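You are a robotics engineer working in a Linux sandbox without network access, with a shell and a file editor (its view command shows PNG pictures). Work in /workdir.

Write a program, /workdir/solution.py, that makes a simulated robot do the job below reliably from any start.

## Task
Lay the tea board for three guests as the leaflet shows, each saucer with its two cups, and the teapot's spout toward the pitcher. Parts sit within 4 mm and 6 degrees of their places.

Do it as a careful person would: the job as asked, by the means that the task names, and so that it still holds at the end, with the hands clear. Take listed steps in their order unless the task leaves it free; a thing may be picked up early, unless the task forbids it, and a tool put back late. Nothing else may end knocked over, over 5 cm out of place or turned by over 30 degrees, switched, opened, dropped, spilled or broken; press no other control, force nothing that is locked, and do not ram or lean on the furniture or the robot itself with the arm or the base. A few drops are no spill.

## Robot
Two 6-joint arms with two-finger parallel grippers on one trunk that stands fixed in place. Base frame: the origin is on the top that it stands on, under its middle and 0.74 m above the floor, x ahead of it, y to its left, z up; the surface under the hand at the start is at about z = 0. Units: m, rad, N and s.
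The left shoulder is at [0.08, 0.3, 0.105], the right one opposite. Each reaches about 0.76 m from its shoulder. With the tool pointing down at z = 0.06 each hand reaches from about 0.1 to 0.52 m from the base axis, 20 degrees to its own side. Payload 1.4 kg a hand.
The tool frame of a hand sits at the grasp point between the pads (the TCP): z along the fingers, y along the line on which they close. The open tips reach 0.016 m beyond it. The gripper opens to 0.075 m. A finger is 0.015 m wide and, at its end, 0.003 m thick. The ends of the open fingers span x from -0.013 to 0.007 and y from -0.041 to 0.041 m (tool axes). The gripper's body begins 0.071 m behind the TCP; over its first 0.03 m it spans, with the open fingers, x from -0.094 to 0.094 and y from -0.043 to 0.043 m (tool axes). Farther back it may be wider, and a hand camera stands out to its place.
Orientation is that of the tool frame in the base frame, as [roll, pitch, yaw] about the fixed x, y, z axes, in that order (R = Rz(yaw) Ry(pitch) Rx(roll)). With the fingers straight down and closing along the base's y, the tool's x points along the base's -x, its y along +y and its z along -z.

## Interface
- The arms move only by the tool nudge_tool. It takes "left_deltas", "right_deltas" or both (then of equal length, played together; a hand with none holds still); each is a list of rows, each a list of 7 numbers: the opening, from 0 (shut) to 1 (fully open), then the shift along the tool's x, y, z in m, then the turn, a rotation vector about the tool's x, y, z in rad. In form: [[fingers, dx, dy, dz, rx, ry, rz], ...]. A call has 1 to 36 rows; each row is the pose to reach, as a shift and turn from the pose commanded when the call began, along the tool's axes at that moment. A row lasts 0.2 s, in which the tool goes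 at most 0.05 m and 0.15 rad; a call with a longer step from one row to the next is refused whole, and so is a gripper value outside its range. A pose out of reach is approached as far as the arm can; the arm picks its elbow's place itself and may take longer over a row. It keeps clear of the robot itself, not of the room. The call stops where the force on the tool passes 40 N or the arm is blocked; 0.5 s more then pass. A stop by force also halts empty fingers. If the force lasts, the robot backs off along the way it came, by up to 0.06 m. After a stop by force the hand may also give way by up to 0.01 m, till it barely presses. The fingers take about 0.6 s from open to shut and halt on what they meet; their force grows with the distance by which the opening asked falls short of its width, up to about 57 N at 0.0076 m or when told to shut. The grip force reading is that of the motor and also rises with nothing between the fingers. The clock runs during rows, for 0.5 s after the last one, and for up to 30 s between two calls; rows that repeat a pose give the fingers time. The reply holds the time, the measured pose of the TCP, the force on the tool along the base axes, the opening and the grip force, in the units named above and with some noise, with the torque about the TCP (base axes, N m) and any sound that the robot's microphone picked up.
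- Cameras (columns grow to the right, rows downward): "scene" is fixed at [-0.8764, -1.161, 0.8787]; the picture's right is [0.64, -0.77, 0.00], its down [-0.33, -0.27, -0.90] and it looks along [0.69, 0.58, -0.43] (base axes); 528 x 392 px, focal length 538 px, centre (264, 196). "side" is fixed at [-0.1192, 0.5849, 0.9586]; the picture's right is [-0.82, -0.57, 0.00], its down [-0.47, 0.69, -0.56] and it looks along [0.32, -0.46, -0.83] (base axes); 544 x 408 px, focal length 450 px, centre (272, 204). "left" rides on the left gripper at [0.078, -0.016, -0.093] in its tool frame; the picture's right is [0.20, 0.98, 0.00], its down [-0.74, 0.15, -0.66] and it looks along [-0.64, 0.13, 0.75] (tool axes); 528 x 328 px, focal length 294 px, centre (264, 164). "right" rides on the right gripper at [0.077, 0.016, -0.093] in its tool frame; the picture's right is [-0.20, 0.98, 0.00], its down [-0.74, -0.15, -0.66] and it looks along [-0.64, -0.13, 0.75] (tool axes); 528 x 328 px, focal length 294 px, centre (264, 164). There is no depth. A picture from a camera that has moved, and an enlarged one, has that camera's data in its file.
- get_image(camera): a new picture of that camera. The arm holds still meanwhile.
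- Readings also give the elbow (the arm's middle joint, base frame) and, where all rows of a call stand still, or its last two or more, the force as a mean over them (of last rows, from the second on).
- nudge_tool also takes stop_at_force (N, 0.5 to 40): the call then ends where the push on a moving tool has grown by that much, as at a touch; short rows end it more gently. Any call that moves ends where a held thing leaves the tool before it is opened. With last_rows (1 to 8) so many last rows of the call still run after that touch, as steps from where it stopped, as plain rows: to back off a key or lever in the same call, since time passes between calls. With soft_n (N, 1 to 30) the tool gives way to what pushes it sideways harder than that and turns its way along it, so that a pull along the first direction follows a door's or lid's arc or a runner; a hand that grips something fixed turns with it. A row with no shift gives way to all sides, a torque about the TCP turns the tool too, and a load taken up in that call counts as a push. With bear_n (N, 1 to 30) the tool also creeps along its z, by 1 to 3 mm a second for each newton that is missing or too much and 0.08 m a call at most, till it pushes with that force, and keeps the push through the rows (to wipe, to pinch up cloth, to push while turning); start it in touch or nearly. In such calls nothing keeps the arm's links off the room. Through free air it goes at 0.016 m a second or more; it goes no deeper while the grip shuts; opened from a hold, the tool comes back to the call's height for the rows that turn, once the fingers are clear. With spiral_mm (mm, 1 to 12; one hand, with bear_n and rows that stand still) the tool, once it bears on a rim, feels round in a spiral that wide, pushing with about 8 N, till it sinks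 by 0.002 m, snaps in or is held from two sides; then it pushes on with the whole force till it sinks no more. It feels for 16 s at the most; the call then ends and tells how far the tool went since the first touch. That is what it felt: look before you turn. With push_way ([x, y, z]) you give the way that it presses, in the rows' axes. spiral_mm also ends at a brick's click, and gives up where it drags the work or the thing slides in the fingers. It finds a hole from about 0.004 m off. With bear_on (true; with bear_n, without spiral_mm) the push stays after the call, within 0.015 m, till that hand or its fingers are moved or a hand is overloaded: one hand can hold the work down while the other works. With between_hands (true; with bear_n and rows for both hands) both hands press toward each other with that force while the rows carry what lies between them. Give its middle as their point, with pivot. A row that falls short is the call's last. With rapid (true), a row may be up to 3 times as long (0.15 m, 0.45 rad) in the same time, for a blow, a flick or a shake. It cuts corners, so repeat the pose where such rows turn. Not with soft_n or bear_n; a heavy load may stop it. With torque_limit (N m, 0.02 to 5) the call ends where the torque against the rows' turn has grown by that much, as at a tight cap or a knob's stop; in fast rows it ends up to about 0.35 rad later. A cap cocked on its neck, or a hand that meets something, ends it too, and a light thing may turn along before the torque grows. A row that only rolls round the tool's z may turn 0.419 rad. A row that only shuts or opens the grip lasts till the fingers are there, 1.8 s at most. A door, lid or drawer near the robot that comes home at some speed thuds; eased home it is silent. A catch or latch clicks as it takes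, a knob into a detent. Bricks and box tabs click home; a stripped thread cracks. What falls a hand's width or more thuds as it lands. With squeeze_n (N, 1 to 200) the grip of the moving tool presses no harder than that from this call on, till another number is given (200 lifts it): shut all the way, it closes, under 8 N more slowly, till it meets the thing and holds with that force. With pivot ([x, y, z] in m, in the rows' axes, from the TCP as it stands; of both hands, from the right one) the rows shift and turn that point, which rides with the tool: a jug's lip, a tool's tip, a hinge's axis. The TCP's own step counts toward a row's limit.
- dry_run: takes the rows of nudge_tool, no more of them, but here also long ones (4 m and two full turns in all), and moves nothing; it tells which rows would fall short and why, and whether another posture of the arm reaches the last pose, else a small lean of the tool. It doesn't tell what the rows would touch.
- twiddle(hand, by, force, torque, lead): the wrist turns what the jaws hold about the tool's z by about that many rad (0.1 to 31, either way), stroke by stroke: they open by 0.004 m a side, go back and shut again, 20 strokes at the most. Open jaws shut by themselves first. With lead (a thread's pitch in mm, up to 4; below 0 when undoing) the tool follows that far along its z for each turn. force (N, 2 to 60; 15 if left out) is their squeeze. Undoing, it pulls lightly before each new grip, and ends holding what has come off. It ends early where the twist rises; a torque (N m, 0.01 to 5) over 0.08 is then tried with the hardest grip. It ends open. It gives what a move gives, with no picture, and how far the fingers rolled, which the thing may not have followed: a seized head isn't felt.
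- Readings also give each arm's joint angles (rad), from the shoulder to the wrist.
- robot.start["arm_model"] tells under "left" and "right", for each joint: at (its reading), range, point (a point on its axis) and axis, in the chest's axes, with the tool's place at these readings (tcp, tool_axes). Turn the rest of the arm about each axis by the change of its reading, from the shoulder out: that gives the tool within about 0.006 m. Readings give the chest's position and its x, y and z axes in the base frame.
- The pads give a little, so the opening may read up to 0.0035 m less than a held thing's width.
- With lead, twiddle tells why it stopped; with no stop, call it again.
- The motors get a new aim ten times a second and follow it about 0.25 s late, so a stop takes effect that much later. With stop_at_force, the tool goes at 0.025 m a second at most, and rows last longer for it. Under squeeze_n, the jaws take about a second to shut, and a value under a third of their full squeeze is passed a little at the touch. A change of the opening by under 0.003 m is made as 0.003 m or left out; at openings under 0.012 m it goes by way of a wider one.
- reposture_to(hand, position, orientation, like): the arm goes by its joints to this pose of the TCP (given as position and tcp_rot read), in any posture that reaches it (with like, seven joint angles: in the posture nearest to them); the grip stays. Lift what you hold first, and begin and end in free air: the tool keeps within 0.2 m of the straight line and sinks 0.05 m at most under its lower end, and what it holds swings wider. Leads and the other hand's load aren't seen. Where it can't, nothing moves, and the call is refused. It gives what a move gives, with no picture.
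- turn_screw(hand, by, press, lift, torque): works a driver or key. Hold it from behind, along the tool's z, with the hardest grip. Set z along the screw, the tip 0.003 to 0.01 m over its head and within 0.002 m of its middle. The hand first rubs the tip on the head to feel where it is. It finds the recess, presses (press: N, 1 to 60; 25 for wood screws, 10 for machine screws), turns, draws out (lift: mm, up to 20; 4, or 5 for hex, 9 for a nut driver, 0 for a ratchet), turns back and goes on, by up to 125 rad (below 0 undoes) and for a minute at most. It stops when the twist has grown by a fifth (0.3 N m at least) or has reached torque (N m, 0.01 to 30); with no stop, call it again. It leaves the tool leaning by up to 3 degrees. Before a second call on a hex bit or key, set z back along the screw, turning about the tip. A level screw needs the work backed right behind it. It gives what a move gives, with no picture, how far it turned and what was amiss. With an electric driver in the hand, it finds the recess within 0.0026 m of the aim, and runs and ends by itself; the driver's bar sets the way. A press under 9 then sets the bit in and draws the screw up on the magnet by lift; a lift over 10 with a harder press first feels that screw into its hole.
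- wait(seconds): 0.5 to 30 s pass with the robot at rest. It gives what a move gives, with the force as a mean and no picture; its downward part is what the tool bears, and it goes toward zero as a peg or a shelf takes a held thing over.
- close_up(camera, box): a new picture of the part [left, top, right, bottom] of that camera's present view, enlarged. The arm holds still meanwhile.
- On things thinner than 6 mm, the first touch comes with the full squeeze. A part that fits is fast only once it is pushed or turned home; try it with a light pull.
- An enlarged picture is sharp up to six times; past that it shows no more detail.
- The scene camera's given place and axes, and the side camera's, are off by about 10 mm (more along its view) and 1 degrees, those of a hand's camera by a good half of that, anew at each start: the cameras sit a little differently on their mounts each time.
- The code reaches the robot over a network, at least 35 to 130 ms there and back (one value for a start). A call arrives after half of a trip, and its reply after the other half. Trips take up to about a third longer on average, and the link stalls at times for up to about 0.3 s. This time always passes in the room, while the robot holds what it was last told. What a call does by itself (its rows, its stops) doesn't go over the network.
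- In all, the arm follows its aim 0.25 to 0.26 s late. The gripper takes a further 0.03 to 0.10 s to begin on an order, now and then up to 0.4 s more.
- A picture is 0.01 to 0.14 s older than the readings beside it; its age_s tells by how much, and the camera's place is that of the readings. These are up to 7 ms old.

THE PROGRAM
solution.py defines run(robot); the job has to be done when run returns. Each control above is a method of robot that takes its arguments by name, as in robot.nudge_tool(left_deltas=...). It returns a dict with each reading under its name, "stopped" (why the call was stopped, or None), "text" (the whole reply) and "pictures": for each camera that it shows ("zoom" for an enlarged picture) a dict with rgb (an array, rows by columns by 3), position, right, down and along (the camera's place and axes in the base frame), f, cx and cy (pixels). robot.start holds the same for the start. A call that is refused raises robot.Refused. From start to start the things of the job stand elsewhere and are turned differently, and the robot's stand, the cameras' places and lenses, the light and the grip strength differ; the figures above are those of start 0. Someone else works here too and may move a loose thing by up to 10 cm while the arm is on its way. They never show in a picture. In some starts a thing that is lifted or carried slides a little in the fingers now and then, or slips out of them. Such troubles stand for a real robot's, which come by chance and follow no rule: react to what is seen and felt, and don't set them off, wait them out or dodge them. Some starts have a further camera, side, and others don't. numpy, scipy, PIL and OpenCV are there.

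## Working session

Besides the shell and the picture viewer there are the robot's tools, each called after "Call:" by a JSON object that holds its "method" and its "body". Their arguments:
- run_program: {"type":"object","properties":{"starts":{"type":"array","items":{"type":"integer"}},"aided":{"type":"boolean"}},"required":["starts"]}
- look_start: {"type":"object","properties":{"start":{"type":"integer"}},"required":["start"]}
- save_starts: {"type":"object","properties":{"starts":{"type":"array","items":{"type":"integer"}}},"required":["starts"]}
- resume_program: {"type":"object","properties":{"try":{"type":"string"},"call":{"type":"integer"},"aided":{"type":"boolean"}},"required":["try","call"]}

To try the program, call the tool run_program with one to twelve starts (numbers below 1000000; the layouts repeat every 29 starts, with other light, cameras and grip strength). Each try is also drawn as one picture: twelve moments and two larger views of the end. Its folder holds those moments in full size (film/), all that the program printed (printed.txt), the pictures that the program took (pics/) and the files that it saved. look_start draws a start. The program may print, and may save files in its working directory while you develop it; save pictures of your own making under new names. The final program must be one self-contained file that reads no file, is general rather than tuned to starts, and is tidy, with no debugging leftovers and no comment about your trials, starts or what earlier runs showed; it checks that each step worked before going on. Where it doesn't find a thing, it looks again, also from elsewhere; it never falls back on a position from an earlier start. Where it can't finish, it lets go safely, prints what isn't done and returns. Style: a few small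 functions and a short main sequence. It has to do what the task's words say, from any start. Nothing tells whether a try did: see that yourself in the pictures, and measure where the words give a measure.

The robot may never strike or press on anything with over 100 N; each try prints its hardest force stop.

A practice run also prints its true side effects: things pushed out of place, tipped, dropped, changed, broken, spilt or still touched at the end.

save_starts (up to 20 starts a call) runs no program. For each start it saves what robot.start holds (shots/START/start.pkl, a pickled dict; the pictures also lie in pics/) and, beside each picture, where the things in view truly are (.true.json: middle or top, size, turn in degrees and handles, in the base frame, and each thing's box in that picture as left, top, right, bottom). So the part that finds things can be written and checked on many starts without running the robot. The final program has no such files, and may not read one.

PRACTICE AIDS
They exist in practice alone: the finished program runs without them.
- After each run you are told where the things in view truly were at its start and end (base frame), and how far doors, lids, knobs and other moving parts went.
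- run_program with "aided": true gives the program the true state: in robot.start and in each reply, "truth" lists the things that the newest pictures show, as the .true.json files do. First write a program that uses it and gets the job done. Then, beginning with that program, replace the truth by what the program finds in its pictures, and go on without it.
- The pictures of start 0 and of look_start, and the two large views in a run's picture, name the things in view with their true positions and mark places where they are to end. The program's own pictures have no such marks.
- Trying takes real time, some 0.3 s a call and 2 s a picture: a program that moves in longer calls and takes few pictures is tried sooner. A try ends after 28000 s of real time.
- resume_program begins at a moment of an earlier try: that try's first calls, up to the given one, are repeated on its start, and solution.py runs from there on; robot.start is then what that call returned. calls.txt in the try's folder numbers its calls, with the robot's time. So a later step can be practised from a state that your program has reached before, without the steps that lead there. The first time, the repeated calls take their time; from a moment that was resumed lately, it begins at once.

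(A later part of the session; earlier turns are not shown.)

```bash
cd /workdir/dev; cat src/p1_math.py src/p2_shapes.py src/p2b_models.py
```

```text
"""Lays the tea board for three guests, as the leaflet shows.

The hand cameras find every part by its colour and fit a model of its edges.
One Kalman filter holds the parts' poses and the errors of both arms, so each
picture also calibrates the arm that took it.
"""
from dataclasses import dataclass
from functools import cached_property

import cv2
import numpy as np
from scipy.spatial import ConvexHull
from scipy.spatial.transform import Rotation

MM = 0.001
DEG = np.pi / 180
X_AXIS, Y_AXIS, Z_AXIS = range(3)


class Failed(Exception):
    """A step did not work."""


# ---------------------------------------------------------------- poses

def unit(v):
    return v / np.maximum(np.linalg.norm(v, axis=-1, keepdims=True), 1e-12)


def shift(x=0.0, y=0.0, z=0.0):
    T = np.tile(np.eye(4), np.broadcast(x, y, z).shape + (1, 1))
    T[..., 0, 3], T[..., 1, 3], T[..., 2, 3] = x, y, z
    return T


def spin(axis, angle):
    T = np.tile(np.eye(4), np.shape(angle) + (1, 1))
    i, j = (axis + 1) % 3, (axis + 2) % 3
    T[..., i, i] = T[..., j, j] = np.cos(angle)
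    T[..., j, i], T[..., i, j] = np.sin(angle), -np.sin(angle)
    return T


def flat(x, y, z=0.0, yaw=0.0):
    return shift(x, y, z) @ spin(Z_AXIS, yaw)


def frame(position, axes):
    T = shift(*position)
    T[:3, :3] = axes
    return T


def pose_of(step):
    """The pose given by a shift and a rotation vector."""
    return frame(step[:3], Rotation.from_rotvec(step[3:]).as_matrix())


def step_of(T):
    return np.r_[T[:3, 3], Rotation.from_matrix(T[:3, :3]).as_rotvec()]


def inv(T):
    return np.linalg.inv(T)


def moved(T, points):
    """Points (n, 3) carried by one pose or by each of several."""
    return points @ np.swapaxes(T[..., :3, :3], -1, -2) + T[..., None, :3, 3]


def adjoint(T):
    """Turns a small step in the frame T into one in T's parent frame."""
    R = T[:3, :3]
    return np.block([[R, np.cross(T[:3, 3], R.T).T], [np.zeros((3, 3)), R]])


def heading(T):
    return np.arctan2(T[1, 0] - T[0, 1], T[0, 0] + T[1, 1])


def spread(length, angle):
    return np.repeat([length, angle], 3)


# ---------------------------------------------------------------- shapes (sizes given in mm)

class Sweep:
    """A profile of (offset, z) points swept round a rectangle of half sides `core`."""

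    def __init__(self, profile, core=(0, 0), at=(0, 0), cut=False, lip=None):
        self.profile, self.core, self.at = (np.array(v, float) * MM for v in (profile, core, (*at, 0)))
        self.cut, self.lip = cut, lip
        sides = np.diff(self.profile, axis=0)
        normals = np.vstack([[0, -1], unit(sides[:, ::-1] * [1, -1]), [0, 1]])
        sharp = np.sum(normals[1:] * normals[:-1], 1) < 0.83
        blend = unit(normals[1:] + normals[:-1])
        section = [[*self.profile[0], 0, -1]]
        for k, side in enumerate(sides):
            ends = [[*self.profile[j], *(normals[k + 1] if sharp[j] else blend[j])] for j in (k, k + 1)]
            section += list(np.linspace(*ends, int(np.linalg.norm(side) / (2 * MM)) + 2))
        section = np.array(section + [[*self.profile[-1], 0, 1]])
        self.grid, outward = self._sweep(section[:, :2])
        self.normals = np.dstack([outward * section[:, 2:3], 0 * outward[..., :1] + section[:, 3:]])
        rings = self._sweep(self.profile[sharp])[0]
        self.creases = rings.reshape(-1, 3), unit(np.roll(rings, 1, 0) - np.roll(rings, -1, 0)).reshape(-1, 3)
        self.lumps = [self.grid.reshape(-1, 3)]

    def _sweep(self, section):
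        corners = self.core * [(1, 1), (-1, 1), (-1, -1), (1, -1), (1, 1)]
        ring = []
        for k in range(4):
            arc = np.linspace(k, k + 1, 16, endpoint=False) * np.pi / 2
            count = int(self.core[k % 2] / MM)
            ring += [(*corners[k], angle) for angle in arc]
            ring += [(*p, (k + 1) * np.pi / 2) for p in np.linspace(corners[k], corners[k + 1], count, endpoint=False)]
        ring = np.array(ring)[:, None]
        outward = np.dstack([np.cos(ring[..., 2]), np.sin(ring[..., 2])])
        points = np.dstack([ring[..., :2] + outward * section[:, :1], 0 * ring[..., :1] + section[:, 1:]])
        points[..., :2] += outward * self._bulge(points)[..., None]
        return points + self.at, outward

    def _bulge(self, X):
        """How far a pouring lip (reach, half angle, height where it begins) stands out toward +x."""
        if self.lip is None:
            return np.zeros(X.shape[:-1])
        reach, angle, foot = self.lip
        around = np.clip(1 - np.abs(np.arctan2(X[..., 1], X[..., 0])) / angle, 0, 1)
        up = np.clip((X[..., 2] - foot * MM) / (self.profile[:, 1].max() - foot * MM), 0, 1.1)
        return reach * MM * around ** 1.5 * up ** 2

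    @cached_property
    def _table(self):
        """Signed distances to the profile on a fine grid: its corner, its cell size and the values."""
        cell = 0.2 * MM
        corner = np.array([-3 * MM, self.profile[:, 1].min() - 3 * MM])
        closed = np.vstack([[-4 * MM, self.profile[0, 1]], self.profile, [-4 * MM, self.profile[-1, 1]]])
        outline = (closed - corner) / cell
        solid = np.zeros(outline.max(0).astype(int)[::-1] + 16, np.uint8)
        cv2.fillPoly(solid, [np.round(outline * 16).astype(np.int32)], 1, shift=4)
        outside, inside = (cv2.distanceTransform(m, cv2.DIST_L2, 5) for m in (1 - solid, solid))
        return corner, cell, (outside - np.maximum(inside - 1, 0)) * cell

    def distance(self, X):
        corner, cell, table = self._table
        X = X - self.at
        x, y = np.abs(X[..., 0]) - self.core[0], np.abs(X[..., 1]) - self.core[1]
        offset = np.hypot(np.maximum(x, 0), np.maximum(y, 0)) - self._bulge(X)
        u, v = (offset - corner[0]) / cell, (X[..., 2] - corner[1]) / cell
        col, row = np.clip(u, 0, table.shape[1] - 1), np.clip(v, 0, table.shape[0] - 1)
        return table[(row + 0.5).astype(int), (col + 0.5).astype(int)] + np.hypot(u - col, v - row) * cell


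class Tube:
    """A bent round bar through (x, z, radius) points."""
    cut = False
    creases = np.zeros((0, 3)), np.zeros((0, 3))

    def __init__(self, path):
        self.path = np.array(path, float) * MM
        fine = np.vstack([np.linspace(a, b, 6, endpoint=False) for a, b in zip(self.path, self.path[1:])]
                         + [self.path[-1]])
        dx, dz = unit(np.gradient(fine[:, :2], axis=0)).T
        angle = np.linspace(0, 2 * np.pi, 16, endpoint=False)[:, None]
        self.normals = np.dstack([-dz * np.cos(angle), np.sin(angle) + 0 * dx, dx * np.cos(angle)])
        self.grid = np.c_[fine[:, 0], 0 * dx, fine[:, 1]] + self.normals * fine[:, 2:]
        self.lumps = [self.grid[:, k:k + 7].reshape(-1, 3) for k in range(0, len(fine) - 1, 6)]

    def distance(self, X):
        gaps = []
        for start, step in zip(self.path, np.diff(self.path, axis=0)):
            x, z = X[..., 0] - start[0], X[..., 2] - start[1]
            t = np.clip((x * step[0] + z * step[1]) / (step[:2] @ step[:2]), 0, 1)
            axis = np.sqrt((x - t * step[0]) ** 2 + X[..., 1] ** 2 + (z - t * step[1]) ** 2)
            gaps.append(axis - start[2] - t * step[2])
        return np.min(gaps, 0)


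class Bar:
    """A solid through rectangular sections (z, x0, x1, y0, y1)."""
    grid = None

    def __init__(self, sections, cut=False):
        self.sections, self.cut = np.array(sections, float) * MM, cut
        corners = np.stack([self.sections[:, [i, j, 0]] for i, j in ((1, 3), (2, 3), (2, 4), (1, 4))])
        along = unit(np.diff(corners, axis=1))
        sharp = np.r_[True, np.sum(along[:, 1:] * along[:, :-1], -1).min(0) < 0.8, True]
        ends = [pair for line in corners for pair in zip(line, line[1:])]
        ends += [pair for k in range(4) for pair in zip(corners[k - 1, sharp], corners[k, sharp])]
        lines = [np.linspace(a, b, int(np.linalg.norm(b - a) / (1.5 * MM)) + 2) for a, b in ends]
        self.creases = np.vstack(lines), np.vstack([unit(np.gradient(line, axis=0)) for line in lines])
        self.lumps = [self.creases[0]]

    def distance(self, X):
        x, y, z = np.moveaxis(X, -1, 0)
        heights = self.sections[:, 0]
        x0, x1, y0, y1 = (np.interp(z, heights, side) for side in self.sections.T[1:])
        beyond = np.maximum([x0 - x, y0 - y, heights[0] - z], [x - x1, y - y1, z - heights[-1]])
        return np.linalg.norm(np.maximum(beyond, 0), axis=0) + np.minimum(beyond.max(0), 0)


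class Shape:
    """Solids joined, and cut out, in the order given."""

    def __init__(self, *solids):
        self.solids = solids
        lumps = [lump for solid in solids if not solid.cut for lump in solid.lumps]
        self.lumps = [lump[ConvexHull(lump).vertices] for lump in lumps]
        points = np.vstack(lumps)
        self.low, self.high = points.min(0), points.max(0)
        self.middle, self.radius = (self.low + self.high) / 2, np.linalg.norm(self.high - self.low) / 2
        self.skin = thinned(points, 7 * MM)
        self.creases = self._on_surface(*(np.vstack(c) for c in zip(*(solid.creases for solid in solids))))

    def distance(self, X):
        gap = np.inf
        for solid in self.solids:
            gap = np.maximum(gap, -solid.distance(X)) if solid.cut else np.minimum(gap, solid.distance(X))
        return gap

    def _on_surface(self, points, tangents):
        keep = np.abs(self.distance(points)) < 0.4 * MM
        return points[keep], tangents[keep]

    def edges(self, eye):
        """Points and tangents of the creases and of the outline that is seen from eye."""
        found = [self.creases]
        for solid in self.solids:
            if solid.grid is None:
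                continue
            both = np.dstack([solid.grid, solid.normals])
            facing = np.sum((eye - solid.grid) * solid.normals, -1)
            for a, b in ((np.s_[1:], np.s_[:-1]), (np.s_[:, 1:], np.s_[:, :-1]), (0, -1)):
                turns = facing[a] * facing[b] < 0
                share = facing[a][turns] / (facing[a] - facing[b])[turns]
                point, normal = np.hsplit(both[a][turns] + share[:, None] * (both[b] - both[a])[turns], 2)
                found.append((point, unit(np.cross(normal, eye - point))))
        outline = [np.vstack(c) for c in zip(*found[1:])]
        found = [self.creases, self._on_surface(*outline)] if outline else found
        return tuple(np.vstack(c) for c in zip(*found))

    def hides(self, points, eye):
        """Which of the points lie behind this shape as seen from eye."""
        rays = unit(eye - points) + 1e-9
        a, b = (self.low - 2 * MM - points) / rays, (self.high + 2 * MM - points) / rays
        t, end = np.maximum(np.minimum(a, b).max(1), 0), np.maximum(a, b).min(1)
        hidden, stride = np.zeros(len(points), bool), np.arange(6) * 0.8 * MM
        k = np.flatnonzero(t < end)
        while len(k):
            gap = self.distance(points[k, None] + (t[k, None] + stride)[..., None] * rays[k, None])
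            hidden[k] = gap.min(1) < -0.4 * MM
            t[k] += stride[-1] + np.maximum(gap[:, -1], stride[1])
            k = k[~hidden[k] & (t[k] < end[k])]
        return hidden


def one_per_cell(points, cell):
    keys = np.floor(points / cell).astype(np.int64) @ 4096 ** np.arange(points.shape[1])
    return np.unique(keys, return_index=True)[1]


def thinned(points, cell):
    return points[one_per_cell(points, cell)]


def slab(half_x, half_y, profile, **options):
    """A rectangle whose corners are rounded by the largest offset in its profile."""
    radius = max(offset for offset, _ in profile)
    return Sweep(profile, (half_x - radius, half_y - radius), **options)


def pocket(at, half_x, half_y, radius, floor, top, bevel=1.0):
    profile = [(radius, floor), (radius, top - bevel), (radius + bevel, top), (radius + bevel, top + 1)]
    return Sweep(profile, (half_x - radius, half_y - radius), at, cut=True)


def well(at, radius, floor, top):
    return pocket(at, radius, radius, radius, floor, top)


def peg(sections, y=0.0, cut=False):
    """A square bar through (z, half side) sections."""
    return Bar([(z, -half, half, y - half, y + half) for z, half in sections], cut)


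def board_shape():
    saucers = [pocket((-61, y), 26, 49.8, 18, 21.5, 24.7, 0.3) for y in (-113, 0, 113)]
    return Shape(slab(100, 180, [(16.3, 0), (16.3, 23), (14.6, 24.7)]), *saucers,
                 pocket((41, 25), 29.7, 62.7, 12, 8.5, 24.7, 0.3), pocket((41, 140), 33.4, 15.5, 6.4, 14.8, 24.7, 0.3),
                 pocket((41, -118), 23.8, 23.8, 23.8, 20.6, 24.7, 0.3))


def grate_shape():
    slots = [Bar([(z, x - 1.5, x + 1.5, -17, 17) for z in (-1, 18.2)], cut=True) for x in (-51, -42, -33, 33, 42, 51)]
    return Shape(slab(62, 29, [(9.7, 0), (9.7, 5.2), (11.6, 5.2), (11.6, 18)]),
                 pocket((0, 0), 22.7, 22.7, 22.7, 13.9, 18, 0.3), *slots)


def teapot_shape():
    body = [(20.3, 0), (20.3, 5), (28.3, 9), (35.5, 19), (37.2, 29), (35.5, 38), (31.2, 46), (25.9, 51.2),
            (25.9, 61), (21.8, 61), (21.8, 51.2), (30, 38), (30, 22), (18, 8)]
    handle = [(-31, 43.3), (-48.2, 51.6), (-60.2, 43.2), (-60.6, 33.4), (-55.2, 23.8), (-45.9, 19.5), (-33, 17)]
    spout = [(34, 23.8, 7.7), (47.5, 30.3, 6.4), (54.8, 43.6, 4.6), (64.2, 56.3, 3.6)]
    return Shape(Sweep(body), Tube([(x, z, 3.5) for x, z in handle]), Tube(spout))


def scoop_shape():
    outline = [(84.4, 6, 4), (98, 10.5, 4), (124, 10.5, 3), (138, 6.5, -6)]
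    walls = [Bar([(z, -6, top, *sorted((side * y, side * (y - 2.5)))) for z, y, top in outline[:3]]) for side in (-1, 1)]
    return Shape(peg([(0, 4.5), (2, 6), (84.4, 6)]), Bar([(z, -6, -2.4, -y, y) for z, y, _ in outline]), *walls)


def finger_shape(side, extra=0.0):
    sections = [(-58, -72, 6.8, 2.8, 24.5), (-38, -49.3, 6.8, 1.8, 17.1), (-18, -32, 6.6, 0.7, 8.5),
                (2, -14.7, 6.3, -0.3, 4.1), (13.9 + extra, -4.7, 6, 0, 2.6)]
    return Shape(Bar([(z, x0 - extra, x1 + extra, *sorted((side * (y0 - extra), side * (y1 + extra))))
                      for z, x0, x1, y0, y1 in sections]))


SHAPES = {
    "board": board_shape(),
    "pan": Shape(slab(62, 29, [(10, 0), (10, 30), (7.3, 30), (7.3, 4.3)])),
    "grate": grate_shape(),
    "teapot": teapot_shape(),
    "infuser": Shape(Sweep([(20.2, 0), (20.2, 44), (25.5, 44), (25.5, 48), (18.1, 48), (18.1, 2)])),
    "lid": Shape(Sweep([(16.8, 0), (16.8, 7), (25.9, 7), (25.9, 9.9), (7.1, 18.2), (7.1, 28.7), (4, 32)])),
    "pitcher": Shape(Sweep([(22.6, 0), (22.6, 6.3), (26.2, 13), (28.1, 22), (27.4, 66), (25.2, 66), (25.2, 22), (18, 8)],
                           lip=(8.1, 0.6, 40))),
    "strainer": Shape(Sweep([(22.1, 0), (22.1, 6.7), (28.6, 6.7), (28.6, 19), (26, 19), (17, 3.5)])),
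    "block": Shape(slab(15, 33, [(5.4, 0), (5.4, 49.1), (4.5, 50)]),
                   *(peg([(10, 6.4), (48.4, 6.4), (50, 8), (51, 8)], y, cut=True) for y in (-18, 18))),
    "scoop": scoop_shape(),
    "brush": Shape(peg([(0, 4.5), (2, 5.9), (84.4, 5.9)]), Sweep([(5.1, 84), (5.1, 96), (5.5, 110), (4.1, 121), (0.8, 130)])),
    "saucer": Shape(slab(49, 25, [(16.5, 0), (16.5, 12.7)]), pocket((-27.1, 0), 12, 12, 12, 9.4, 12.7, 0.2),
                    pocket((22.2, 0), 15.1, 15.1, 15.1, 9.4, 12.7, 0.2)),
    "aroma cup": Shape(Sweep([(11.2, 0), (11.2, 4.9), (15.2, 12), (15.8, 18), (15, 50), (13.3, 50), (13, 18), (9, 9)])),
    "tasting cup": Shape(Sweep([(13.5, 0), (13.5, 6.5), (20.6, 12), (22.6, 20), (23.4, 30), (20.7, 30), (17, 14), (11, 8)])),
}
FINGERS = {side: finger_shape(side) for side in (-1, 1)}
FINGER_SCREENS = {side: finger_shape(side, extra=1.5) for side in (-1, 1)}
PALM = Shape(Bar([(z, -94, 10, -62, 62) for z in (-90, -56)]))
```

```bash
cd /workdir/dev; cat src/p3_kin.py src/p4_vision.py src/p5_filter.py
```

```text
# ---------------------------------------------------------------- kinematics

UPPER_ARM, FOREARM, WRIST = 0.264, (0.245, 0.06), 0.074
SHOULDER = (0.02, 0.105)
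JOINTS = [(shift(z=SHOULDER[1]), Z_AXIS), (shift(SHOULDER[0]), Y_AXIS), (shift(z=UPPER_ARM), Y_AXIS),
          (shift(FOREARM[0], 0, FOREARM[1]), Y_AXIS), (shift(WRIST), Z_AXIS), (shift(), X_AXIS)]
TOOL = shift(0.1663, 0, -0.044) @ spin(Y_AXIS, np.pi / 2)
LIMITS = np.array([[-2.5, -1.5, -1.5, -1.53, -1.5, -2.05], [2.5, 2.05, 1.48, 1.53, 1.5, 2.05]])


def forward(q):
    """The frames of the six links and of the tool, from the arm's foot."""
    T, frames = np.eye(4), []
    for k, (offset, axis) in enumerate(JOINTS):
        T = T @ offset @ spin(axis, q[..., k])
        frames.append(T)
    return np.stack(frames + [T @ TOOL], -3)


def inverse(T):
    """Joint angles for tool poses T, and how far they are from the limits of reach (rad)."""
    T = T @ inv(TOOL)
    swing = np.arctan2(T[..., 1, 3], T[..., 0, 3])
    T = spin(Z_AXIS, -swing) @ T
    side = np.arcsin(np.clip(T[..., 1, 0], -1, 1))
    pitch = (np.arctan2(-T[..., 2, 0], T[..., 0, 0]) + np.pi / 2) % (2 * np.pi) - np.pi / 2
    roll = np.arctan2(-T[..., 1, 2], T[..., 1, 1])
    out = T[..., 0, 3] - SHOULDER[0] - WRIST * np.cos(pitch)
    up = T[..., 2, 3] - SHOULDER[1] + WRIST * np.sin(pitch)
    forearm = np.hypot(*FOREARM)
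    cos_bend = (out ** 2 + up ** 2 - UPPER_ARM ** 2 - forearm ** 2) / (2 * UPPER_ARM * forearm)
    bend = np.arccos(np.clip(cos_bend, -1, 1))
    shoulder = np.arctan2(out, up) - np.arctan2(forearm * np.sin(bend), UPPER_ARM + forearm * np.cos(bend))
    elbow = bend - np.arctan2(*FOREARM)
    q = np.stack([swing, shoulder, elbow, pitch - shoulder - elbow, side, roll], -1)
    return q, np.minimum(np.minimum(q - LIMITS[0], LIMITS[1] - q).min(-1), 2 * (0.96 - cos_bend))


# ---------------------------------------------------------------- pictures

def tones(rgb, blur=0.8):
    """Brightness and two hues on a log scale, which shade and colour cast only shift."""
    mix = np.array([[0.33, 0.33, 0.33], [1.2, -1.2, 0], [0.6, 0.6, -1.2]], np.float32)
    return cv2.transform(np.log(cv2.GaussianBlur(rgb.astype(np.float32), (0, 0), blur) + 12), mix)


TABLE, GREY, YELLOW, RED, GREEN, BLUE, UNSEEN = range(7)


def table_hue(views):
    """The commonest hue in the brighter half of the pictures."""
    samples = [tones(view.rgb)[::4, ::4].reshape(-1, 3) for view in views]
    hues = np.vstack([s[s[:, 0] > np.median(s[:, 0]), 1:] for s in samples])
    counts, red, yellow = np.histogram2d(*hues.T, 200, [(-1, 1)] * 2)
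    i, j = np.unravel_index(cv2.GaussianBlur(counts, (0, 0), 2).argmax(), counts.shape)
    return np.array([red[i], yellow[j]])


class View:
    """A hand camera's picture and the posture it was taken in. Points are in the camera's frame."""

    def __init__(self, arm, picture):
        self.arm, self.q, self.gap = arm, arm.q, arm.gap
        self.rgb, self.focal = picture["rgb"], picture["f"]
        self.centre = np.array([picture["cx"], picture["cy"]]) - 0.5
        self.size = np.array(self.rgb.shape[1::-1])

    @cached_property
    def colours(self):
        """Each pixel's colour class, judged against the table's hue."""
        hues = tones(self.rgb, 1.0)[..., 1:] - self.arm.table_hue
        table = hues[np.abs(hues).max(-1) < 0.06]
        red, yellow = np.moveaxis(hues - (np.median(table, 0) if len(table) > 5000 else 0), -1, 0)
        red = red - 0.25 * yellow
        tests = [self.rgb.max(-1) < 14, yellow < -0.45, red < -0.12, red > 0.08, yellow > 0.18, yellow < -0.1]
        return np.select(tests, [UNSEEN, BLUE, GREEN, RED, YELLOW, GREY], TABLE).astype(np.uint8)

    def pixels(self, points):
        return self.centre + self.focal * points[..., :2] / np.maximum(points[..., 2:], 0.01)

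    def contains(self, points):
        pixels = self.pixels(points)
        return (points[..., 2] > 0.02) & (pixels > 3).all(-1) & (pixels < self.size - 4).all(-1)

    def silhouette(self, shapes):
        mask = np.zeros(self.rgb.shape[:2], np.uint8)
        for shape, pose in shapes:
            for lump in shape.lumps:
                points = moved(pose, lump)
                if self.contains(points).any():
                    hull = cv2.convexHull(np.round(self.pixels(points[points[:, 2] > 0.01])).astype(np.int32))
                    cv2.fillConvexPoly(mask, hull, 1)
        return mask > 0

    def edges(self, shape, pose, screens):
        """The shape's edge points and tangents, in its own frame, that no screen (shape, pose) hides."""
        eye = inv(pose)[:3, 3]
        points, tangents = shape.edges(eye)
        seen = moved(pose, points)
        k = np.flatnonzero(self.contains(seen) & (np.abs(np.sum(tangents * unit(eye - points), 1)) < 0.97))
        k = k[one_per_cell(np.c_[self.pixels(seen[k]), seen[k, 2] * 1000], 3.0)]
        k = k[~shape.hides(points[k], eye)]
        k = k[one_per_cell(self.pixels(seen[k]), 3.0)]
        for screen, place in screens:
            back = inv(place)
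            k = k[~screen.hides(moved(back, seen[k]), back[:3, 3])]
        return points[k], tangents[k]

    def linearise(self, pose, points, tangents):
        """Pixels, normals across the edges, and how the pixels move with a step of the pose."""
        seen, along = moved(pose, points), tangents @ pose[:3, :3].T
        slope = seen[:, :2] / seen[:, 2:]
        along = along[:, :2] - slope * along[:, 2:]
        by_shift = np.dstack([np.tile(np.eye(2), (len(seen), 1, 1)), -slope]) @ pose[:3, :3]
        by_shift *= self.focal / seen[:, 2, None, None]
        return self.pixels(seen), unit(along[:, ::-1] * [-1, 1]), np.dstack([by_shift, np.cross(points[:, None], by_shift)])


class Patch:
    """The part of a view round some pixels."""

    def __init__(self, view, pixels, border):
        self.corner = np.maximum(pixels.min(0) - border, 0).astype(int)
        (left, top), (right, bottom) = self.corner, (pixels.max(0) + border).astype(int)
        self.tones = tones(view.rgb[top:bottom, left:right])

    def search(self, pixels, normals, motion, prior):
        """The step within the prior that lays the most edge points on edges, by guided sampling."""
        rng = np.random.default_rng(0)
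        some = rng.permutation(len(pixels))[:250]
        root = np.linalg.cholesky(prior)
        motion = (motion[some] @ root).reshape(-1, 6).T
        way = np.round(np.arctan2(normals[some, 1], normals[some, 0]) * 8 / np.pi).astype(int) % 8
        maps, last = self._edge_maps(), np.array(self.tones.shape[1::-1]) - 1
        mean, scatter = np.zeros(6), np.eye(6)
        for width, count in ((7, 1500), (7, 600), (3, 500), (3, 400), (3, 300), (1, 300), (1, 300)):
            tries = np.vstack([mean, mean + rng.standard_normal((count, 6)) @ np.linalg.cholesky(scatter).T])
            at = pixels[some] - self.corner + 0.5 + (tries @ motion).reshape(count + 1, -1, 2)
            at = np.clip(at, 0, last).astype(int)
            score = 0.3 * maps[width][way, at[..., 1], at[..., 0]].sum(1) - 0.5 * np.sum(tries ** 2, 1)
            best = tries[np.argsort(-score)[:24]]
            mean, scatter = best[:12].mean(0), 1.3 * np.cov(best.T) + 0.08 * scatter
        return root @ mean

    def _edge_maps(self):
        """Edge strength in eight directions, widened by each of three amounts."""
        gx, gy = (cv2.Sobel(self.tones, -1, k, 1 - k, scale=1 / 8) for k in (1, 0))
        xx, xy, yy = (cv2.GaussianBlur(np.einsum("ijk,ijk->ij", a, b), (0, 0), 0.8) for a, b in ((gx, gx), (gx, gy), (gy, gy)))
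        c, s = (f(np.arange(8, dtype=np.float32) * np.pi / 8)[:, None, None] for f in (np.cos, np.sin))
        maps = np.sqrt(np.maximum(xx * c * c + 2 * xy * c * s + yy * s * s, 0))
        maps = np.maximum(maps - 1.3 * np.roll(maps, 4, 0), 0)
        maps /= maps + 0.03
        return {w: np.array([cv2.GaussianBlur(cv2.dilate(m, np.ones((w, w))), (0, 0), w / 2) for m in maps])
                for w in (7, 3, 1)}

    def match(self, pixels, normals, width):
        """For each edge point, the offset across it to the likeliest edge, and how clear that is."""
        across = np.arange(-11, 12) / 2
        profile = 0
        for aside in (-1.3, 0, 1.3):
            at = (pixels - self.corner + aside * normals[:, ::-1] * [-1, 1])[:, None] + across[:, None] * normals[:, None]
            profile += cv2.remap(self.tones, at.astype(np.float32), None, cv2.INTER_CUBIC, borderMode=cv2.BORDER_REPLICATE)
        strength = np.linalg.norm(profile[:, 2:] - profile[:, :-2], axis=-1) / 3
        before, here, after = strength[:, :-2], strength[:, 1:-1], strength[:, 2:]
        merit = ((here >= before) & (here > after)) * (here / (here + 0.05)) ** 2 * np.exp(-(across[2:-2] / width) ** 2 / 2)
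        pick = np.arange(len(pixels)), merit.argmax(1)
        before, here, after = before[pick], here[pick], after[pick]
        fine = np.clip((before - after) / np.minimum(before - 2 * here + after, -1e-9), -1, 1) / 4
        return across[2:-2][pick[1]] + fine, (merit[pick] > 0) * np.clip((here - 0.01) / 0.04, 0, 1)


@dataclass
class Fit:
    """A shape fitted to a picture: the step from the expected pose, and what the edges say about it."""
    step: np.ndarray
    info: np.ndarray
    pull: np.ndarray
    count: int
    hits: float


def fit_edges(view, shape, pose, prior, screens):
    """Fits the shape near pose; None if too little of it is in view."""
    step = np.zeros(6)
    edges = view.edges(shape, pose, screens)
    if len(edges[0]) < 20:
        return None
    pixels, normals, motion = view.linearise(pose, *edges)
    doubt = np.sqrt(np.einsum("nij,jk,nik->n", motion, prior, motion).mean())
    patch = Patch(view, pixels, 12 + 2.5 * doubt)
    if doubt > 2:
        step = patch.search(pixels, normals, motion, prior)
        edges = view.edges(shape, pose @ pose_of(step), screens)
        if len(edges[0]) < 20:
            return None
    stiffness = np.linalg.inv(prior)
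    for width in (2.5, 2, 1.5, 1.2, 1.2):
        pixels, normals, motion = view.linearise(pose @ pose_of(step), *edges)
        rows = np.einsum("ni,nij->nj", normals, motion)
        offset, clear = patch.match(pixels, normals, width)
        weighted = rows.T * clear / (1 + (offset / (0.6 * width)) ** 2)
        info, pull = weighted @ rows, weighted @ (offset + rows @ step)
        step = np.linalg.solve(info + stiffness, pull)
    return Fit(step, info, pull, len(offset), np.mean(np.minimum(2 * clear, 1) * np.exp(-(offset / 1.2) ** 4)))


# ---------------------------------------------------------------- estimates

class Filter:
    """A Kalman filter over the small errors of its members' poses."""

    def __init__(self):
        self.members, self.cov = [], np.zeros((0, 0))

    def join(self, member, size):
        self.members.append(member)
        self.cov = np.pad(self.cov, (0, size))
        return slice(len(self.cov) - size, len(self.cov))

    def reset(self, span, cov):
        self.cov[span], self.cov[:, span] = 0, 0
        self.cov[span, span] = cov

    def replace(self, span, rows):
        """The errors in span become these combinations of all errors."""
        self.cov[span] = rows @ self.cov
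        self.cov[:, span] = self.cov @ rows.T

    def update(self, rows, info, pull):
        """Takes in a measurement of rows @ errors, given by its information matrix and vector."""
        link = self.cov @ rows.T
        gain = link @ np.linalg.inv(np.eye(len(rows)) + info @ rows @ link)
        self.cov -= gain @ info @ link.T
        self.cov = (self.cov + self.cov.T) / 2
        step = gain @ pull
        for member in self.members:
            member.correct(step[member.span])


class Frame:
    """An uncertain pose, fixed to a parent frame or to the room."""

    def __init__(self, filter, local, sigma, parent=None):
        self.filter, self.local, self.sigma, self.parent = filter, local, sigma, parent
        self.span = filter.join(self, len(sigma))
        self.doubt_anew()

    def doubt_anew(self):
        self.filter.reset(self.span, np.diag(self.sigma ** 2))

    def correct(self, step):
        self.local = self.local @ pose_of(step)

    @property
    def pose(self):
        return self.parent.pose @ self.local if self.parent else self.local

    def motion(self):
        """How the filter's errors move this frame in the room."""
        rows = self.parent.motion() if self.parent else np.zeros((6, len(self.filter.cov)))
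        rows[:, self.span] = self._own_motion()
        return rows

    def _own_motion(self):
        return adjoint(self.pose)

    def motion_from(self, other):
        """How the filter's errors move this frame against another, along its own axes."""
        return adjoint(inv(self.pose)) @ (self.motion() - (other.motion() if other else 0))


class Chain(Frame):
    """An arm's tool frame: the joints' readings plus their offsets and their sag under weight."""

    def __init__(self, filter, foot):
        self.errors, self.q = np.zeros(9), np.zeros(6)
        super().__init__(filter, None, np.r_[[2 * DEG] * 6, [0.015] * 3], foot)
        self.set(self.q)

    def set(self, q):
        self.q, self.links = q, forward(q + self.slack(q))
        self.local = self.links[6]

    def slack(self, q):
        return self._by_error(q) @ self.errors

    @staticmethod
    def _by_error(q):
        links = forward(q)
        outward = links[0, :3, 0]
        levers = (links[6, :3] @ [-0.04, 0, -0.1, 1] - links[1:4, :3, 3]) @ outward
        return np.c_[np.eye(6), np.eye(6)[:, 1:4] * levers]

    def correct(self, step):
        self.errors = self.errors + step
        self.set(self.q)

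    def _own_motion(self):
        links = self.parent.pose @ self.links
        axes = np.array([link[:3, axis] for link, (_, axis) in zip(links, JOINTS)])
        return np.c_[np.cross(links[:6, :3, 3], axes), axes].T @ self._by_error(self.q)
```

```bash
cd /workdir/dev; cat src/p6_world.py src/p7_arm.py; cat s1.py mk.py data.py
```

```text
# ---------------------------------------------------------------- the things

@dataclass
class Kind:
    """What a part is like and how it is held (mm)."""
    width: float = 0      # between the fingers
    pinch: float = 0      # height of the pinch above its foot
    depth: float = 0      # how far it sinks into its seat
    drop: float = 0       # how far above its seat it is let go
    ways: int = 1         # in how many turns it looks and fits alike; 0 for any
    faces: int = 1        # how many turns can be mistaken for one another
    stick: bool = False


KINDS = {
    "board": Kind(faces=2),
    "pan": Kind(58, 28, 16, ways=2),
    "grate": Kind(58, 15, 5, ways=2),
    "teapot": Kind(52, 60, 4, faces=2),
    "infuser": Kind(51, 48, 44, drop=5, ways=0),
    "lid": Kind(14, 28, 7, ways=0),
    "pitcher": Kind(55, 50, 4, faces=10),
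    "strainer": Kind(57, 17, 7, ways=0),
    "block": Kind(30, 39, 10, ways=2),
    "scoop": Kind(12, 45, 40, drop=15, faces=2, stick=True),
    "brush": Kind(12, 55, 40, drop=15, ways=4, faces=2, stick=True),
    "saucer": Kind(50, 13, 3, faces=2),
    "aroma cup": Kind(30, 40, 3, ways=0),
    "tasting cup": Kind(46, 27, 3, ways=0),
}


class Thing(Frame):
    """A part with its pose, and the seat on another part where it belongs."""

    def __init__(self, filter, name, colour, support=None, seat=None):
        super().__init__(filter, np.eye(4), np.zeros(6))
        self.name, self.colour, self.support, self.seat = name, colour, support, seat
        model = next(key for key in SHAPES if name.endswith(key))
        self.shape, self.kind = SHAPES[model], KINDS[model]
        self.known = self.placed = False

    @property
    def rest(self):
        """Its pose when it lies on the table at the origin."""
        if self.kind.stick:
            return shift(z=6 * MM) @ spin(Y_AXIS, -np.pi / 2) @ shift(z=-self.shape.middle[2])
        return np.eye(4)

    def doubt(self, sigma):
        """A covariance along its own axes from spreads along the room's."""
        turn = np.kron(np.eye(2), self.pose[:3, :3].T)
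        return turn * np.square(sigma) @ turn.T


def table_setting(filter):
    """The board and its parts, in the leaflet's order."""
    things = {"board": Thing(filter, "board", RED)}

    def add(name, colour, support, x=0.0, y=0.0, z=0.0, yaw=0.0):
        things[name] = Thing(filter, name, colour, things[support], flat(x * MM, y * MM, z * MM, yaw * DEG))

    add("pan", GREY, "board", 41, 25, 8.5, 90)
    add("grate", YELLOW, "pan", z=24.8)
    add("teapot", RED, "grate", z=13.9)
    add("infuser", GREY, "teapot", z=17)
    add("lid", RED, "infuser", z=41)
    add("pitcher", YELLOW, "board", 41, -118, 20.6, 90)
    add("strainer", RED, "pitcher", z=59.3)
    add("block", RED, "board", 41, 140, 14.8, 90)
    add("scoop", YELLOW, "block", y=-18, z=10)
    add("brush", YELLOW, "block", y=18, z=10)
    guests = (("green", GREEN, 113), ("white", GREY, 0), ("blue", BLUE, -113))
    for guest, colour, y in guests:
        add(f"{guest} saucer", colour, "board", -61, y, 21.5, -90)
    for cup, x in (("aroma cup", -27.1), ("tasting cup", 22.2)):
        for guest, colour, _ in guests:
            add(f"{guest} {cup}", colour, f"{guest} saucer", x, z=9.4)
    return things


# ---------------------------------------------------------------- seeing

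CELL = 5 * MM
RESTING = np.array([0.1, 0.1, 0.2 * MM, 0.002, 0.002, 1.0])


def footprint(shape, pose, cell, size):
    """The shape from above, in a square picture centred on the origin."""
    mask = np.zeros((size, size), np.uint8)
    for lump in shape.lumps:
        corners = np.round((moved(pose, lump)[:, :2] / cell + size // 2) * 16).astype(np.int32)
        cv2.fillConvexPoly(mask, cv2.convexHull(corners), 1, shift=4)
    return mask


class World:
    """What is known of the things, and how pictures add to it."""

    def __init__(self):
        self.filter = Filter()
        self.things = table_setting(self.filter)

    def known(self, but=None):
        return [thing for thing in self.things.values() if thing.known and thing is not but]

    def screens(self, view, thing):
        """Whatever else may hide the thing, in the camera's frame."""
        back, hand = inv(view.arm.camera.pose), inv(view.arm.camera.local)
        others = [(other.shape, back @ other.pose) for other in self.known(but=thing)]
        others = [(s, T) for s, T in others if view.contains(moved(T, s.skin)).any()]
        fingers = [(shape, hand @ shift(y=side * view.gap / 2)) for side, shape in FINGER_SCREENS.items()]
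        return others + fingers + [(PALM, hand)]

    def expected(self, view, thing):
        """The thing's pose in the camera's frame, and that pose's covariance."""
        view.arm.assume(view.q)
        rows = thing.motion_from(view.arm.camera)
        pose = inv(view.arm.camera.pose) @ thing.pose
        return pose, rows @ self.filter.cov @ rows.T + fit_doubt(view, thing.shape, pose)

    def accept(self, view, frame, shape, fit):
        """Corrects all estimates by a fit that began at the frame's expected pose."""
        camera = view.arm.camera
        soften = np.linalg.inv(np.eye(6) + fit.info @ fit_doubt(view, shape, inv(camera.pose) @ frame.pose))
        self.filter.update(frame.motion_from(camera), soften @ fit.info, soften @ fit.pull)

    def colour_share(self, view, thing, pose, screens):
        """How much of the thing's outline at pose is filled with its colour."""
        depth = np.linalg.norm(moved(pose, thing.shape.middle[None]))
        nearer = [(s, T) for s, T in screens if np.linalg.norm(moved(T, s.middle[None])) + s.radius / 2 < depth
                  or s is PALM or s in FINGER_SCREENS.values()]
        inside = view.silhouette([(thing.shape, pose)]) & ~view.silhouette(nearer)
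        return np.sum(view.colours[inside] == thing.colour) / (inside.sum() + 1)

    def track(self, view, thing):
        """Refines the thing's pose. True if it is seen, False if it is missed, None if this view can't tell."""
        pose, prior = self.expected(view, thing)
        if not view.contains(moved(pose, thing.shape.skin)).any():
            return None
        screens = self.screens(view, thing)
        fit = fit_edges(view, thing.shape, pose, 2 * prior, screens)
        if fit is None:
            return None
        share = self.colour_share(view, thing, pose @ pose_of(fit.step), screens)
        surprise = fit.step @ np.linalg.solve(prior, fit.step)
        note("track", view, thing, fit, share, surprise, pose)
        if fit.hits < 0.5 or share < 0.12 or surprise > 40:
            return False
        self.accept(view, thing, thing.shape, fit)
        return True

    def guesses(self, view, thing):
        """Spots where the view shows a patch of the thing's colour and outline: (score, pose in the room)."""
        view.arm.assume(view.q)
        evidence = np.select([view.colours == thing.colour, view.colours == TABLE], [1, -1], 0).astype(np.float32)
        evidence[view.silhouette(self.screens(view, thing))] = 0
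        level = moved(thing.rest, thing.shape.skin)[:, 2].max() * 0.6
        y, x = np.mgrid[-1:1:CELL, -0.2:0.9:CELL]
        points = moved(inv(view.arm.camera.pose), np.dstack([x, y, 0 * x + level]))
        at = np.where(view.contains(points)[..., None], view.pixels(points), -9).astype(np.float32)
        ground = cv2.remap(evidence, at, None, cv2.INTER_LINEAR)
        left, top, width, height = cv2.boundingRect((ground > 0.9).astype(np.uint8))
        if not width:
            return []
        size = int(thing.shape.radius / CELL) + 5
        box = np.s_[max(top - size, 0):top + height + size, max(left - size, 0):left + width + size]
        oblong = thing.kind.ways == 2 or thing.kind.faces == 2
        yaws, scores = np.arange(0, np.pi, np.pi / 16) if oblong else [0.0], []
        for yaw in yaws:
            inside = footprint(thing.shape, spin(Z_AXIS, yaw) @ thing.rest, CELL, 2 * size + 1)
            ring = cv2.dilate(inside, np.ones((7, 7))) - inside
            scores.append(cv2.filter2D(ground[box], -1, inside / inside.sum() - ring / ring.sum(),
                                       borderType=cv2.BORDER_CONSTANT))
        best, turn = np.max(scores, 0), np.argmax(scores, 0)
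        peaks = (best > 0.8) & (best == cv2.dilate(best, np.ones((size, size))))
        return [(best[i, j], flat(x[box][i, j], y[box][i, j], 0, yaws[turn[i, j]]) @ thing.rest)
                for i, j in np.argwhere(peaks)]

    def try_pose(self, view, thing, pose):
        """Fits the thing afresh near a pose, in each turn that looks like it: (merit, pose in the room)."""
        best = (0.0, pose)
        for k in range(thing.kind.faces):
            thing.local = pose @ inv(thing.rest) @ spin(Z_AXIS, 2 * np.pi * k / thing.kind.faces) @ thing.rest
            self.filter.reset(thing.span, thing.doubt(RESTING * [0, 0, 1, 1, 1, 0]))
            seen, prior = self.expected(view, thing)
            slack = thing.doubt([7 * MM, 7 * MM, 0, 0, 0, 0.2 if thing.kind.ways != 0 else 0])
            prior = np.linalg.inv(np.linalg.inv(prior) + np.linalg.inv(thing.doubt(RESTING.clip(1) * [.007, .007, 1, 1, 1, 1]))) + slack
            screens = self.screens(view, thing)
            fit = fit_edges(view, thing.shape, seen, prior, screens)
            if fit:
                share = self.colour_share(view, thing, seen @ pose_of(fit.step), screens)
                whole = len(view.edges(thing.shape, seen @ pose_of(fit.step), [])[0])
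                note("try", view, thing, fit, share, whole, seen)
                merit = fit.hits * min(1, 0.5 + share) * min(1, 0.6 + 0.5 * fit.count / whole)
                best = max(best, (merit, thing.local @ pose_of(fit.step)), key=lambda pair: pair[0])
        return best

    def find(self, thing, views):
        """Looks for the thing anywhere in the views."""
        thing.known, thing.parent = False, None
        guesses = [(*guess, view) for view in views for guess in self.guesses(view, thing)]
        guesses = sorted(guesses, key=lambda guess: -guess[0])[:5]
        tried = [(*self.try_pose(view, thing, pose), view) for _, pose, view in guesses]
        merit, pose, view = max(tried, key=lambda t: t[0], default=(0, None, None))
        note("find", view, thing, [round(float(g[0]), 2) for g in guesses], [round(float(t[0]), 2) for t in tried])
        if merit > 0.5:
            self.settle(view, thing, pose)
            thing.known = True
        return thing.known

    def settle(self, view, thing, pose):
        """Takes a pose that was fitted in the view as that of a thing at rest on the table."""
        spot = pose @ inv(thing.rest)
        thing.local = flat(*spot[:2, 3], 0, heading(spot)) @ thing.rest
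        self.filter.reset(thing.span, thing.doubt(RESTING))
        view.arm.assume(view.q)
        seen = inv(view.arm.camera.pose) @ pose
        fit = fit_edges(view, thing.shape, seen, np.diag(spread(0.3 * MM, 0.005) ** 2), self.screens(view, thing))
        if fit:
            fit.pull += fit.info @ step_of(inv(thing.local) @ pose)
            self.accept(view, thing, thing.shape, fit)

    def check_fingers(self, view):
        """Locates the camera on its hand by the fingers that it sees."""
        view.arm.assume(view.q)
        for side, finger in view.arm.fingers.items():
            finger.local = shift(y=side * view.gap / 2)
            finger.doubt_anew()
            pose, rows = inv(view.arm.camera.local) @ finger.local, finger.motion_from(view.arm.camera)
            prior = rows @ self.filter.cov @ rows.T + fit_doubt(view, FINGERS[side], pose)
            fit = fit_edges(view, FINGERS[side], pose, prior, [(PALM, inv(view.arm.camera.local))])
            note("finger", view, side, fit)
            if fit and fit.hits > 0.5:
                self.accept(view, finger, FINGERS[side], fit)


def fit_doubt(view, shape, pose):
    """The covariance that is left in a perfect fit, by flaws of the model and of the picture."""
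    sight = shape.middle - inv(pose)[:3, 3]
    distance = np.linalg.norm(sight)
    blur = 0.15 * MM + 0.25 * distance / view.focal
    cov = np.diag(spread(blur, 1.5 * blur / shape.radius) ** 2)
    cov[:3, :3] += np.outer(sight, sight) * (blur / shape.radius) ** 2
    centre = adjoint(shift(*shape.middle))
    return centre @ cov @ centre.T


# ---------------------------------------------------------------- the arms

class Arm:
    """One arm: what is known of its errors, and how it moves."""

    def __init__(self, robot, filter, side):
        self.robot, self.side, self.sign = robot, side, 1 if side == "left" else -1
        self.base = shift(0.06, 0.3 * self.sign)
        self.read(robot.start)
        picture = robot.start["pictures"][side]
        axes = Rotation.from_matrix(np.transpose([picture["right"], picture["down"], picture["along"]]))
        mount = inv(self.reading) @ frame(picture["position"], axes.as_matrix())
        self.foot = Frame(filter, self.base, spread(7 * MM, 0.5 * DEG))
        self.chain = Chain(filter, self.foot)
        self.hand = Frame(filter, np.eye(4), spread(0.4 * MM, 0.12 * DEG), self.chain)
        self.camera = Frame(filter, mount, spread(4 * MM, 0.5 * DEG), self.hand)
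        self.fingers = {side: Frame(filter, np.eye(4), spread(0.3 * MM, 0.003), self.hand) for side in FINGERS}
        self.aim, self.opening, self.table_hue = self.reading, 1.0, None
        self.assume(self.q)

    def read(self, reply):
        axes = Rotation.from_euler("xyz", reply[self.side + "_tcp_rot"]).as_matrix()
        self.reading = frame(reply[self.side + "_position"], axes)
        self.q = inverse(inv(self.base) @ self.reading)[0]
        self.gap = reply[self.side + "_finger_gap"]

    def assume(self, q):
        """Moves the model to a posture. The hand's unexplained error fades with the distance."""
        if q is not self.chain.q:
            keep, hand = 0.9 * np.exp(-np.linalg.norm(q - self.chain.q) / 0.6), self.hand
            hand.filter.replace(hand.span, keep * np.eye(len(hand.filter.cov))[hand.span])
            hand.filter.cov[hand.span, hand.span] += (1 - keep ** 2) * np.diag(hand.sigma ** 2)
            hand.local = pose_of(keep * step_of(hand.local))
            self.chain.set(q)


import sys,time,pickle,core; from core import *; from data import scan; from mont import load,mont,Image
np.set_printoptions(precision=2,suppress=True,linewidth=190)
NOTES=[]; core.note=lambda *a: NOTES.append(a)
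NAME={'drip pan':'pan','bamboo grate':'grate','clay teapot':'teapot','teapot infuser':'infuser','clay lid':'lid','sharing pitcher':'pitcher','copper strainer':'strainer','tool block':'block','bamboo scoop':'scoop','pot brush':'brush'}
def name(n): return NAME.get(n,n.replace('oblong ',''))
def overlay(W,view,scale=1.5,items=None):
    view.arm.assume(view.q); im=cv2.resize((255*(view.rgb/255)**0.7).astype('u1'),None,fx=scale,fy=scale,interpolation=cv2.INTER_CUBIC)
    for t in items or W.known():
        T=inv(view.arm.camera.pose)@t.pose
        if not view.contains(moved(T,t.shape.skin)).any(): continue
        for u in (view.pixels(moved(T,view.edges(t.shape,T,W.screens(view,t))[0]))+.5)*scale-.5: cv2.circle(im,(int(u[0]*16),int(u[1]*16)),8,(0,255,255),-1,cv2.LINE_AA,4)
    return im
def setup(i):
    L,truth=scan(i); st=load(i); robot=type('R',(),dict(start=st)); W=World(); arms={h:Arm(robot,W.filter,h) for h in('left','right')}
    first=[View(A,st['pictures'][h]) for h,A in arms.items()]; V=[]
    for tag,h,rd,gap,pic in L[:21]:
        A=arms[h]; A.q=inverse(inv(A.base)@rd)[0]; A.gap=gap; V.append(View(A,pic))
    for A in arms.values(): A.table_hue=table_hue([v for v in V[:20] if v.arm is A])
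    return W,arms,first,V,truth
def errors(W,truth):
    P=[];Q=[];out={}
    for t in truth:
        th=W.things[name(t['name'])]
        if th.known: P.append(moved(th.pose,th.shape.middle[None])[0][:2]); Q.append(t['centre'][:2]); out[th.name]=(th,t)
    P,Q=np.array(P),np.array(Q); k=np.linalg.norm(P-Q,axis=1)<0.03; a,b=P[k]-P[k].mean(0),Q[k]-Q[k].mean(0)
    ang=np.arctan2(np.sum(a[:,0]*b[:,1]-a[:,1]*b[:,0]),np.sum(a*b)); R=spin(2,ang)[:2,:2]; E=np.linalg.norm((P-P[k].mean(0))@R.T+Q[k].mean(0)-Q,axis=1)*1e3
    bad=[]
    for e,(th,t) in zip(E,out.values()):
        y=(heading(th.pose@inv(th.rest))+ang)/DEG-t['yaw']+(90 if th.kind.stick else 0)+(90 if th.name=='block' else 0)*0; per=180 if th.kind.ways==2 else 360; y=(y+per/2)%per-per/2
        if th.kind.ways==0 or th.name=='pitcher': y=0
        if e>4.5 or abs(y)>4: bad.append(f'{th.name}:{e:.0f}mm,{y:.0f}deg')
    return np.median(E).round(1),bad,[n for n,t in W.things.items() if not t.known]
def study(W,first,V):
    for v in first: W.check_fingers(v)
    for t in sorted(W.things.values(),key=lambda t:-t.shape.radius):
        if W.find(t,V):
            for v in V: W.track(v,t)
if __name__=='__main__':
    for i in map(int,sys.argv[1:]):
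        t0=time.time(); NOTES.clear(); W,arms,first,V,truth=setup(i); study(W,first,V[:20])
        print(i,round(time.time()-t0),'s',*errors(W,truth),'fingers',[round(float(n[3].hits),2) for n in NOTES if n[0]=='finger'],flush=True)
        if len(sys.argv)==2:
            for n in NOTES:
                if n[0]=='find': print(n[2].name.ljust(18),n[3],n[4],' '.join(f'{V.index(m[1])}:{m[3].hits:.2f}/{m[4]:.1f}/{m[5]:.0f}' for m in NOTES if m[0]=='track' and m[2] is n[2]))
            Image.fromarray(mont([overlay(W,V[k],1.2) for k in(2,3,6,7,12,13,16,17,20)],3)).save('a.png')
import glob,sys
def source(*extra): return ''.join(open(f).read() for f in sorted(glob.glob('/workdir/dev/src/p*.py'))+['/workdir/dev/'+e for e in extra]).rstrip()+'\n'
if __name__=='__main__':
    open('/workdir/dev/core.py','w').write(source())
    if len(sys.argv)>1: open('/workdir/solution.py','w').write(source(*[a for a in sys.argv[1:] if a!='final']))
import glob,pickle
def scan(i): return pickle.load(open(sorted(glob.glob(f'/workdir/runs/01[1-4]_start{i}/log.pkl'))[-1],'rb'))
```

```bash
cd /workdir/dev; cat probe_scan.py; cat mont.py; ls /workdir /workdir/runs | head -80; free -m; nproc
```

```text
import pickle
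class Arm:
    def __init__(self, robot, side):
        self.robot, self.side, self.sign = robot, side, 1 if side == "left" else -1
        self.foot = shift(0.06, 0.3 * self.sign)
        self.read(robot.start)
        self.aim, self.opening = self.reading, 0.0
    def read(self, reply):
        self.reading = frame(reply[self.side + "_position"], Rotation.from_euler("xyz", reply[self.side + "_tcp_rot"]).as_matrix())
        self.q = inverse(inv(self.foot) @ self.reading)[0]
        self.gap = reply[self.side + "_finger_gap"]
    def go(self, q):
        q0 = inverse(inv(self.foot) @ self.aim)[0]
        Q = np.linspace(q0, q, 500); T = self.foot @ forward(Q)[:, 6]
        s = np.r_[0, np.cumsum([np.max(np.linalg.norm(step_of(inv(a) @ b).reshape(2, 3), axis=1) / [0.042, 0.13]) for a, b in zip(T, T[1:])])]
        T = T[np.searchsorted(s, np.linspace(0, s[-1] - 1e-9, int(s[-1]) + 2)[1:])]
        for k in range(0, len(T), 20):
            rows = [[self.opening, *step_of(inv(self.aim) @ P)] for P in T[k:k + 20]]
            r = self.robot.nudge_tool(**{self.side + "_deltas": rows + rows[-1:]})
            self.aim = T[k:k + 20][-1]; self.read(r)
            e = step_of(inv(self.aim) @ self.reading)
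            if np.abs(e / spread(0.015, 0.06)).max() > 1 or r["stopped"]: print(self.side, q.round(2), e.round(3), r["stopped"], ""); self.aim = self.reading
def run(robot):
    LOG = []; truth = robot.start["truth"]
    arms = [Arm(robot, h) for h in ("left", "right")]
    def shot(A, tag):
        p = robot.get_image(camera=A.side)["pictures"][A.side]; LOG.append((tag, A.side, A.reading, A.gap, p)); return p
    S = [t["centre"] for t in truth if "scoop" in t["name"] or "brush" in t["name"]]
    c = np.mean(S, 0) if S else np.array([0.53, 0, 0])
    for A in arms:
        s = A.sign
        for az in (85, 46, 7, -32, -70): A.go(np.array([s * (az + 22) * DEG, 0, 0, 1.4, -0.7 * s, -1.57 * s])); shot(A, "scan")
        for az in (-45, -9, 27, 63, 99): A.go(np.array([s * (az - 22) * DEG, 0, 0, 1.4, 0.7 * s, 1.57 * s])); shot(A, "scan")
    P = np.array([c[0] + 0.09, c[1] - 0.06, 0.06]); A = arms[0 if P[1] > 0 else 1]
    az = np.arctan2(*(P[:2] - A.foot[:2, 3])[::-1]) * 0.8
    T = flat(*P, az) @ spin(Y_AXIS, np.pi - 0.5) @ shift(-0.078 + 0.64 * 0.33, 0, 0.093 - 0.75 * 0.33) @ shift(0.03, 0, -0.035)
    q, m = inverse(inv(A.foot) @ T)
    if m > -0.05 and T[2, 3] > 0.13:
        A.opening = 1.0; A.go(np.array([q[0], 0, 0, 1.2, 0, 0])); A.go(np.clip(q, *LIMITS)); p = shot(A, "leaflet")
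        d = P - p["position"]; u = np.array([p["cx"] + p["f"] * (d @ p["right"]) / (d @ p["along"]), p["cy"] + p["f"] * (d @ p["down"]) / (d @ p["along"])])
        u = np.clip(u, [120, 75], [408, 253])
        LOG.append(("zoom", A.side, A.reading, A.gap, robot.close_up(camera=A.side, box=[int(u[0] - 120), int(u[1] - 75), int(u[0] + 120), int(u[1] + 75)])["pictures"]["zoom"]))
    else: print("no leaflet view", m, T[:3, 3])
    pickle.dump((LOG, truth), open("log.pkl", "wb"))
import pickle, numpy as np, cv2, sys
from PIL import Image
def load(i): return pickle.load(open(f'/workdir/shots/{i}/start.pkl','rb'))
def mont(ims, cols, w=None):
    h=max(i.shape[0] for i in ims); w=max(i.shape[1] for i in ims)
    rows=(len(ims)+cols-1)//cols
    M=np.zeros((rows*h,cols*w,3),np.uint8)
    for k,i in enumerate(ims):
        r,c=divmod(k,cols); M[r*h:r*h+i.shape[0],c*w:c*w+i.shape[1]]=i
    return M
if __name__=='__main__':
    for i in range(29):
        s=load(i)
        print(i,{c:(p['rgb'].shape[:2],p['f'],list(np.round(p['position'],2))) for c,p in s['pictures'].items()}, s['left_position'], s['right_position'])
    for k in range(0,29,9):
        Image.fromarray(mont([load(i)['pictures']['scene']['rgb'] for i in range(k,min(29,k+9))],3)).save(f'/workdir/dev/scene{k}.png')
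/workdir:
dev
pics
runs
shots
solution.py
start0

/workdir/runs:
003_start4
004_start0
005_start0
006_start0
006_start1
006_start2
006_start3
007_start2
008_start0
009_start0
009_start13
010_start13
011_start0
011_start3
012_start1
012_start10
012_start11
012_start12
012_start13
012_start2
012_start4
012_start5
012_start7
012_start9
013_start14
013_start15
013_start16
013_start17
013_start18
013_start19
013_start20
013_start21
013_start22
013_start23
013_start6
013_start8
014_start24
014_start25
014_start26
014_start27
014_start28
               total        used        free      shared  buff/cache   available
Mem:            3984         340        3289          13         578        3644
Swap:              0           0           0
2
```

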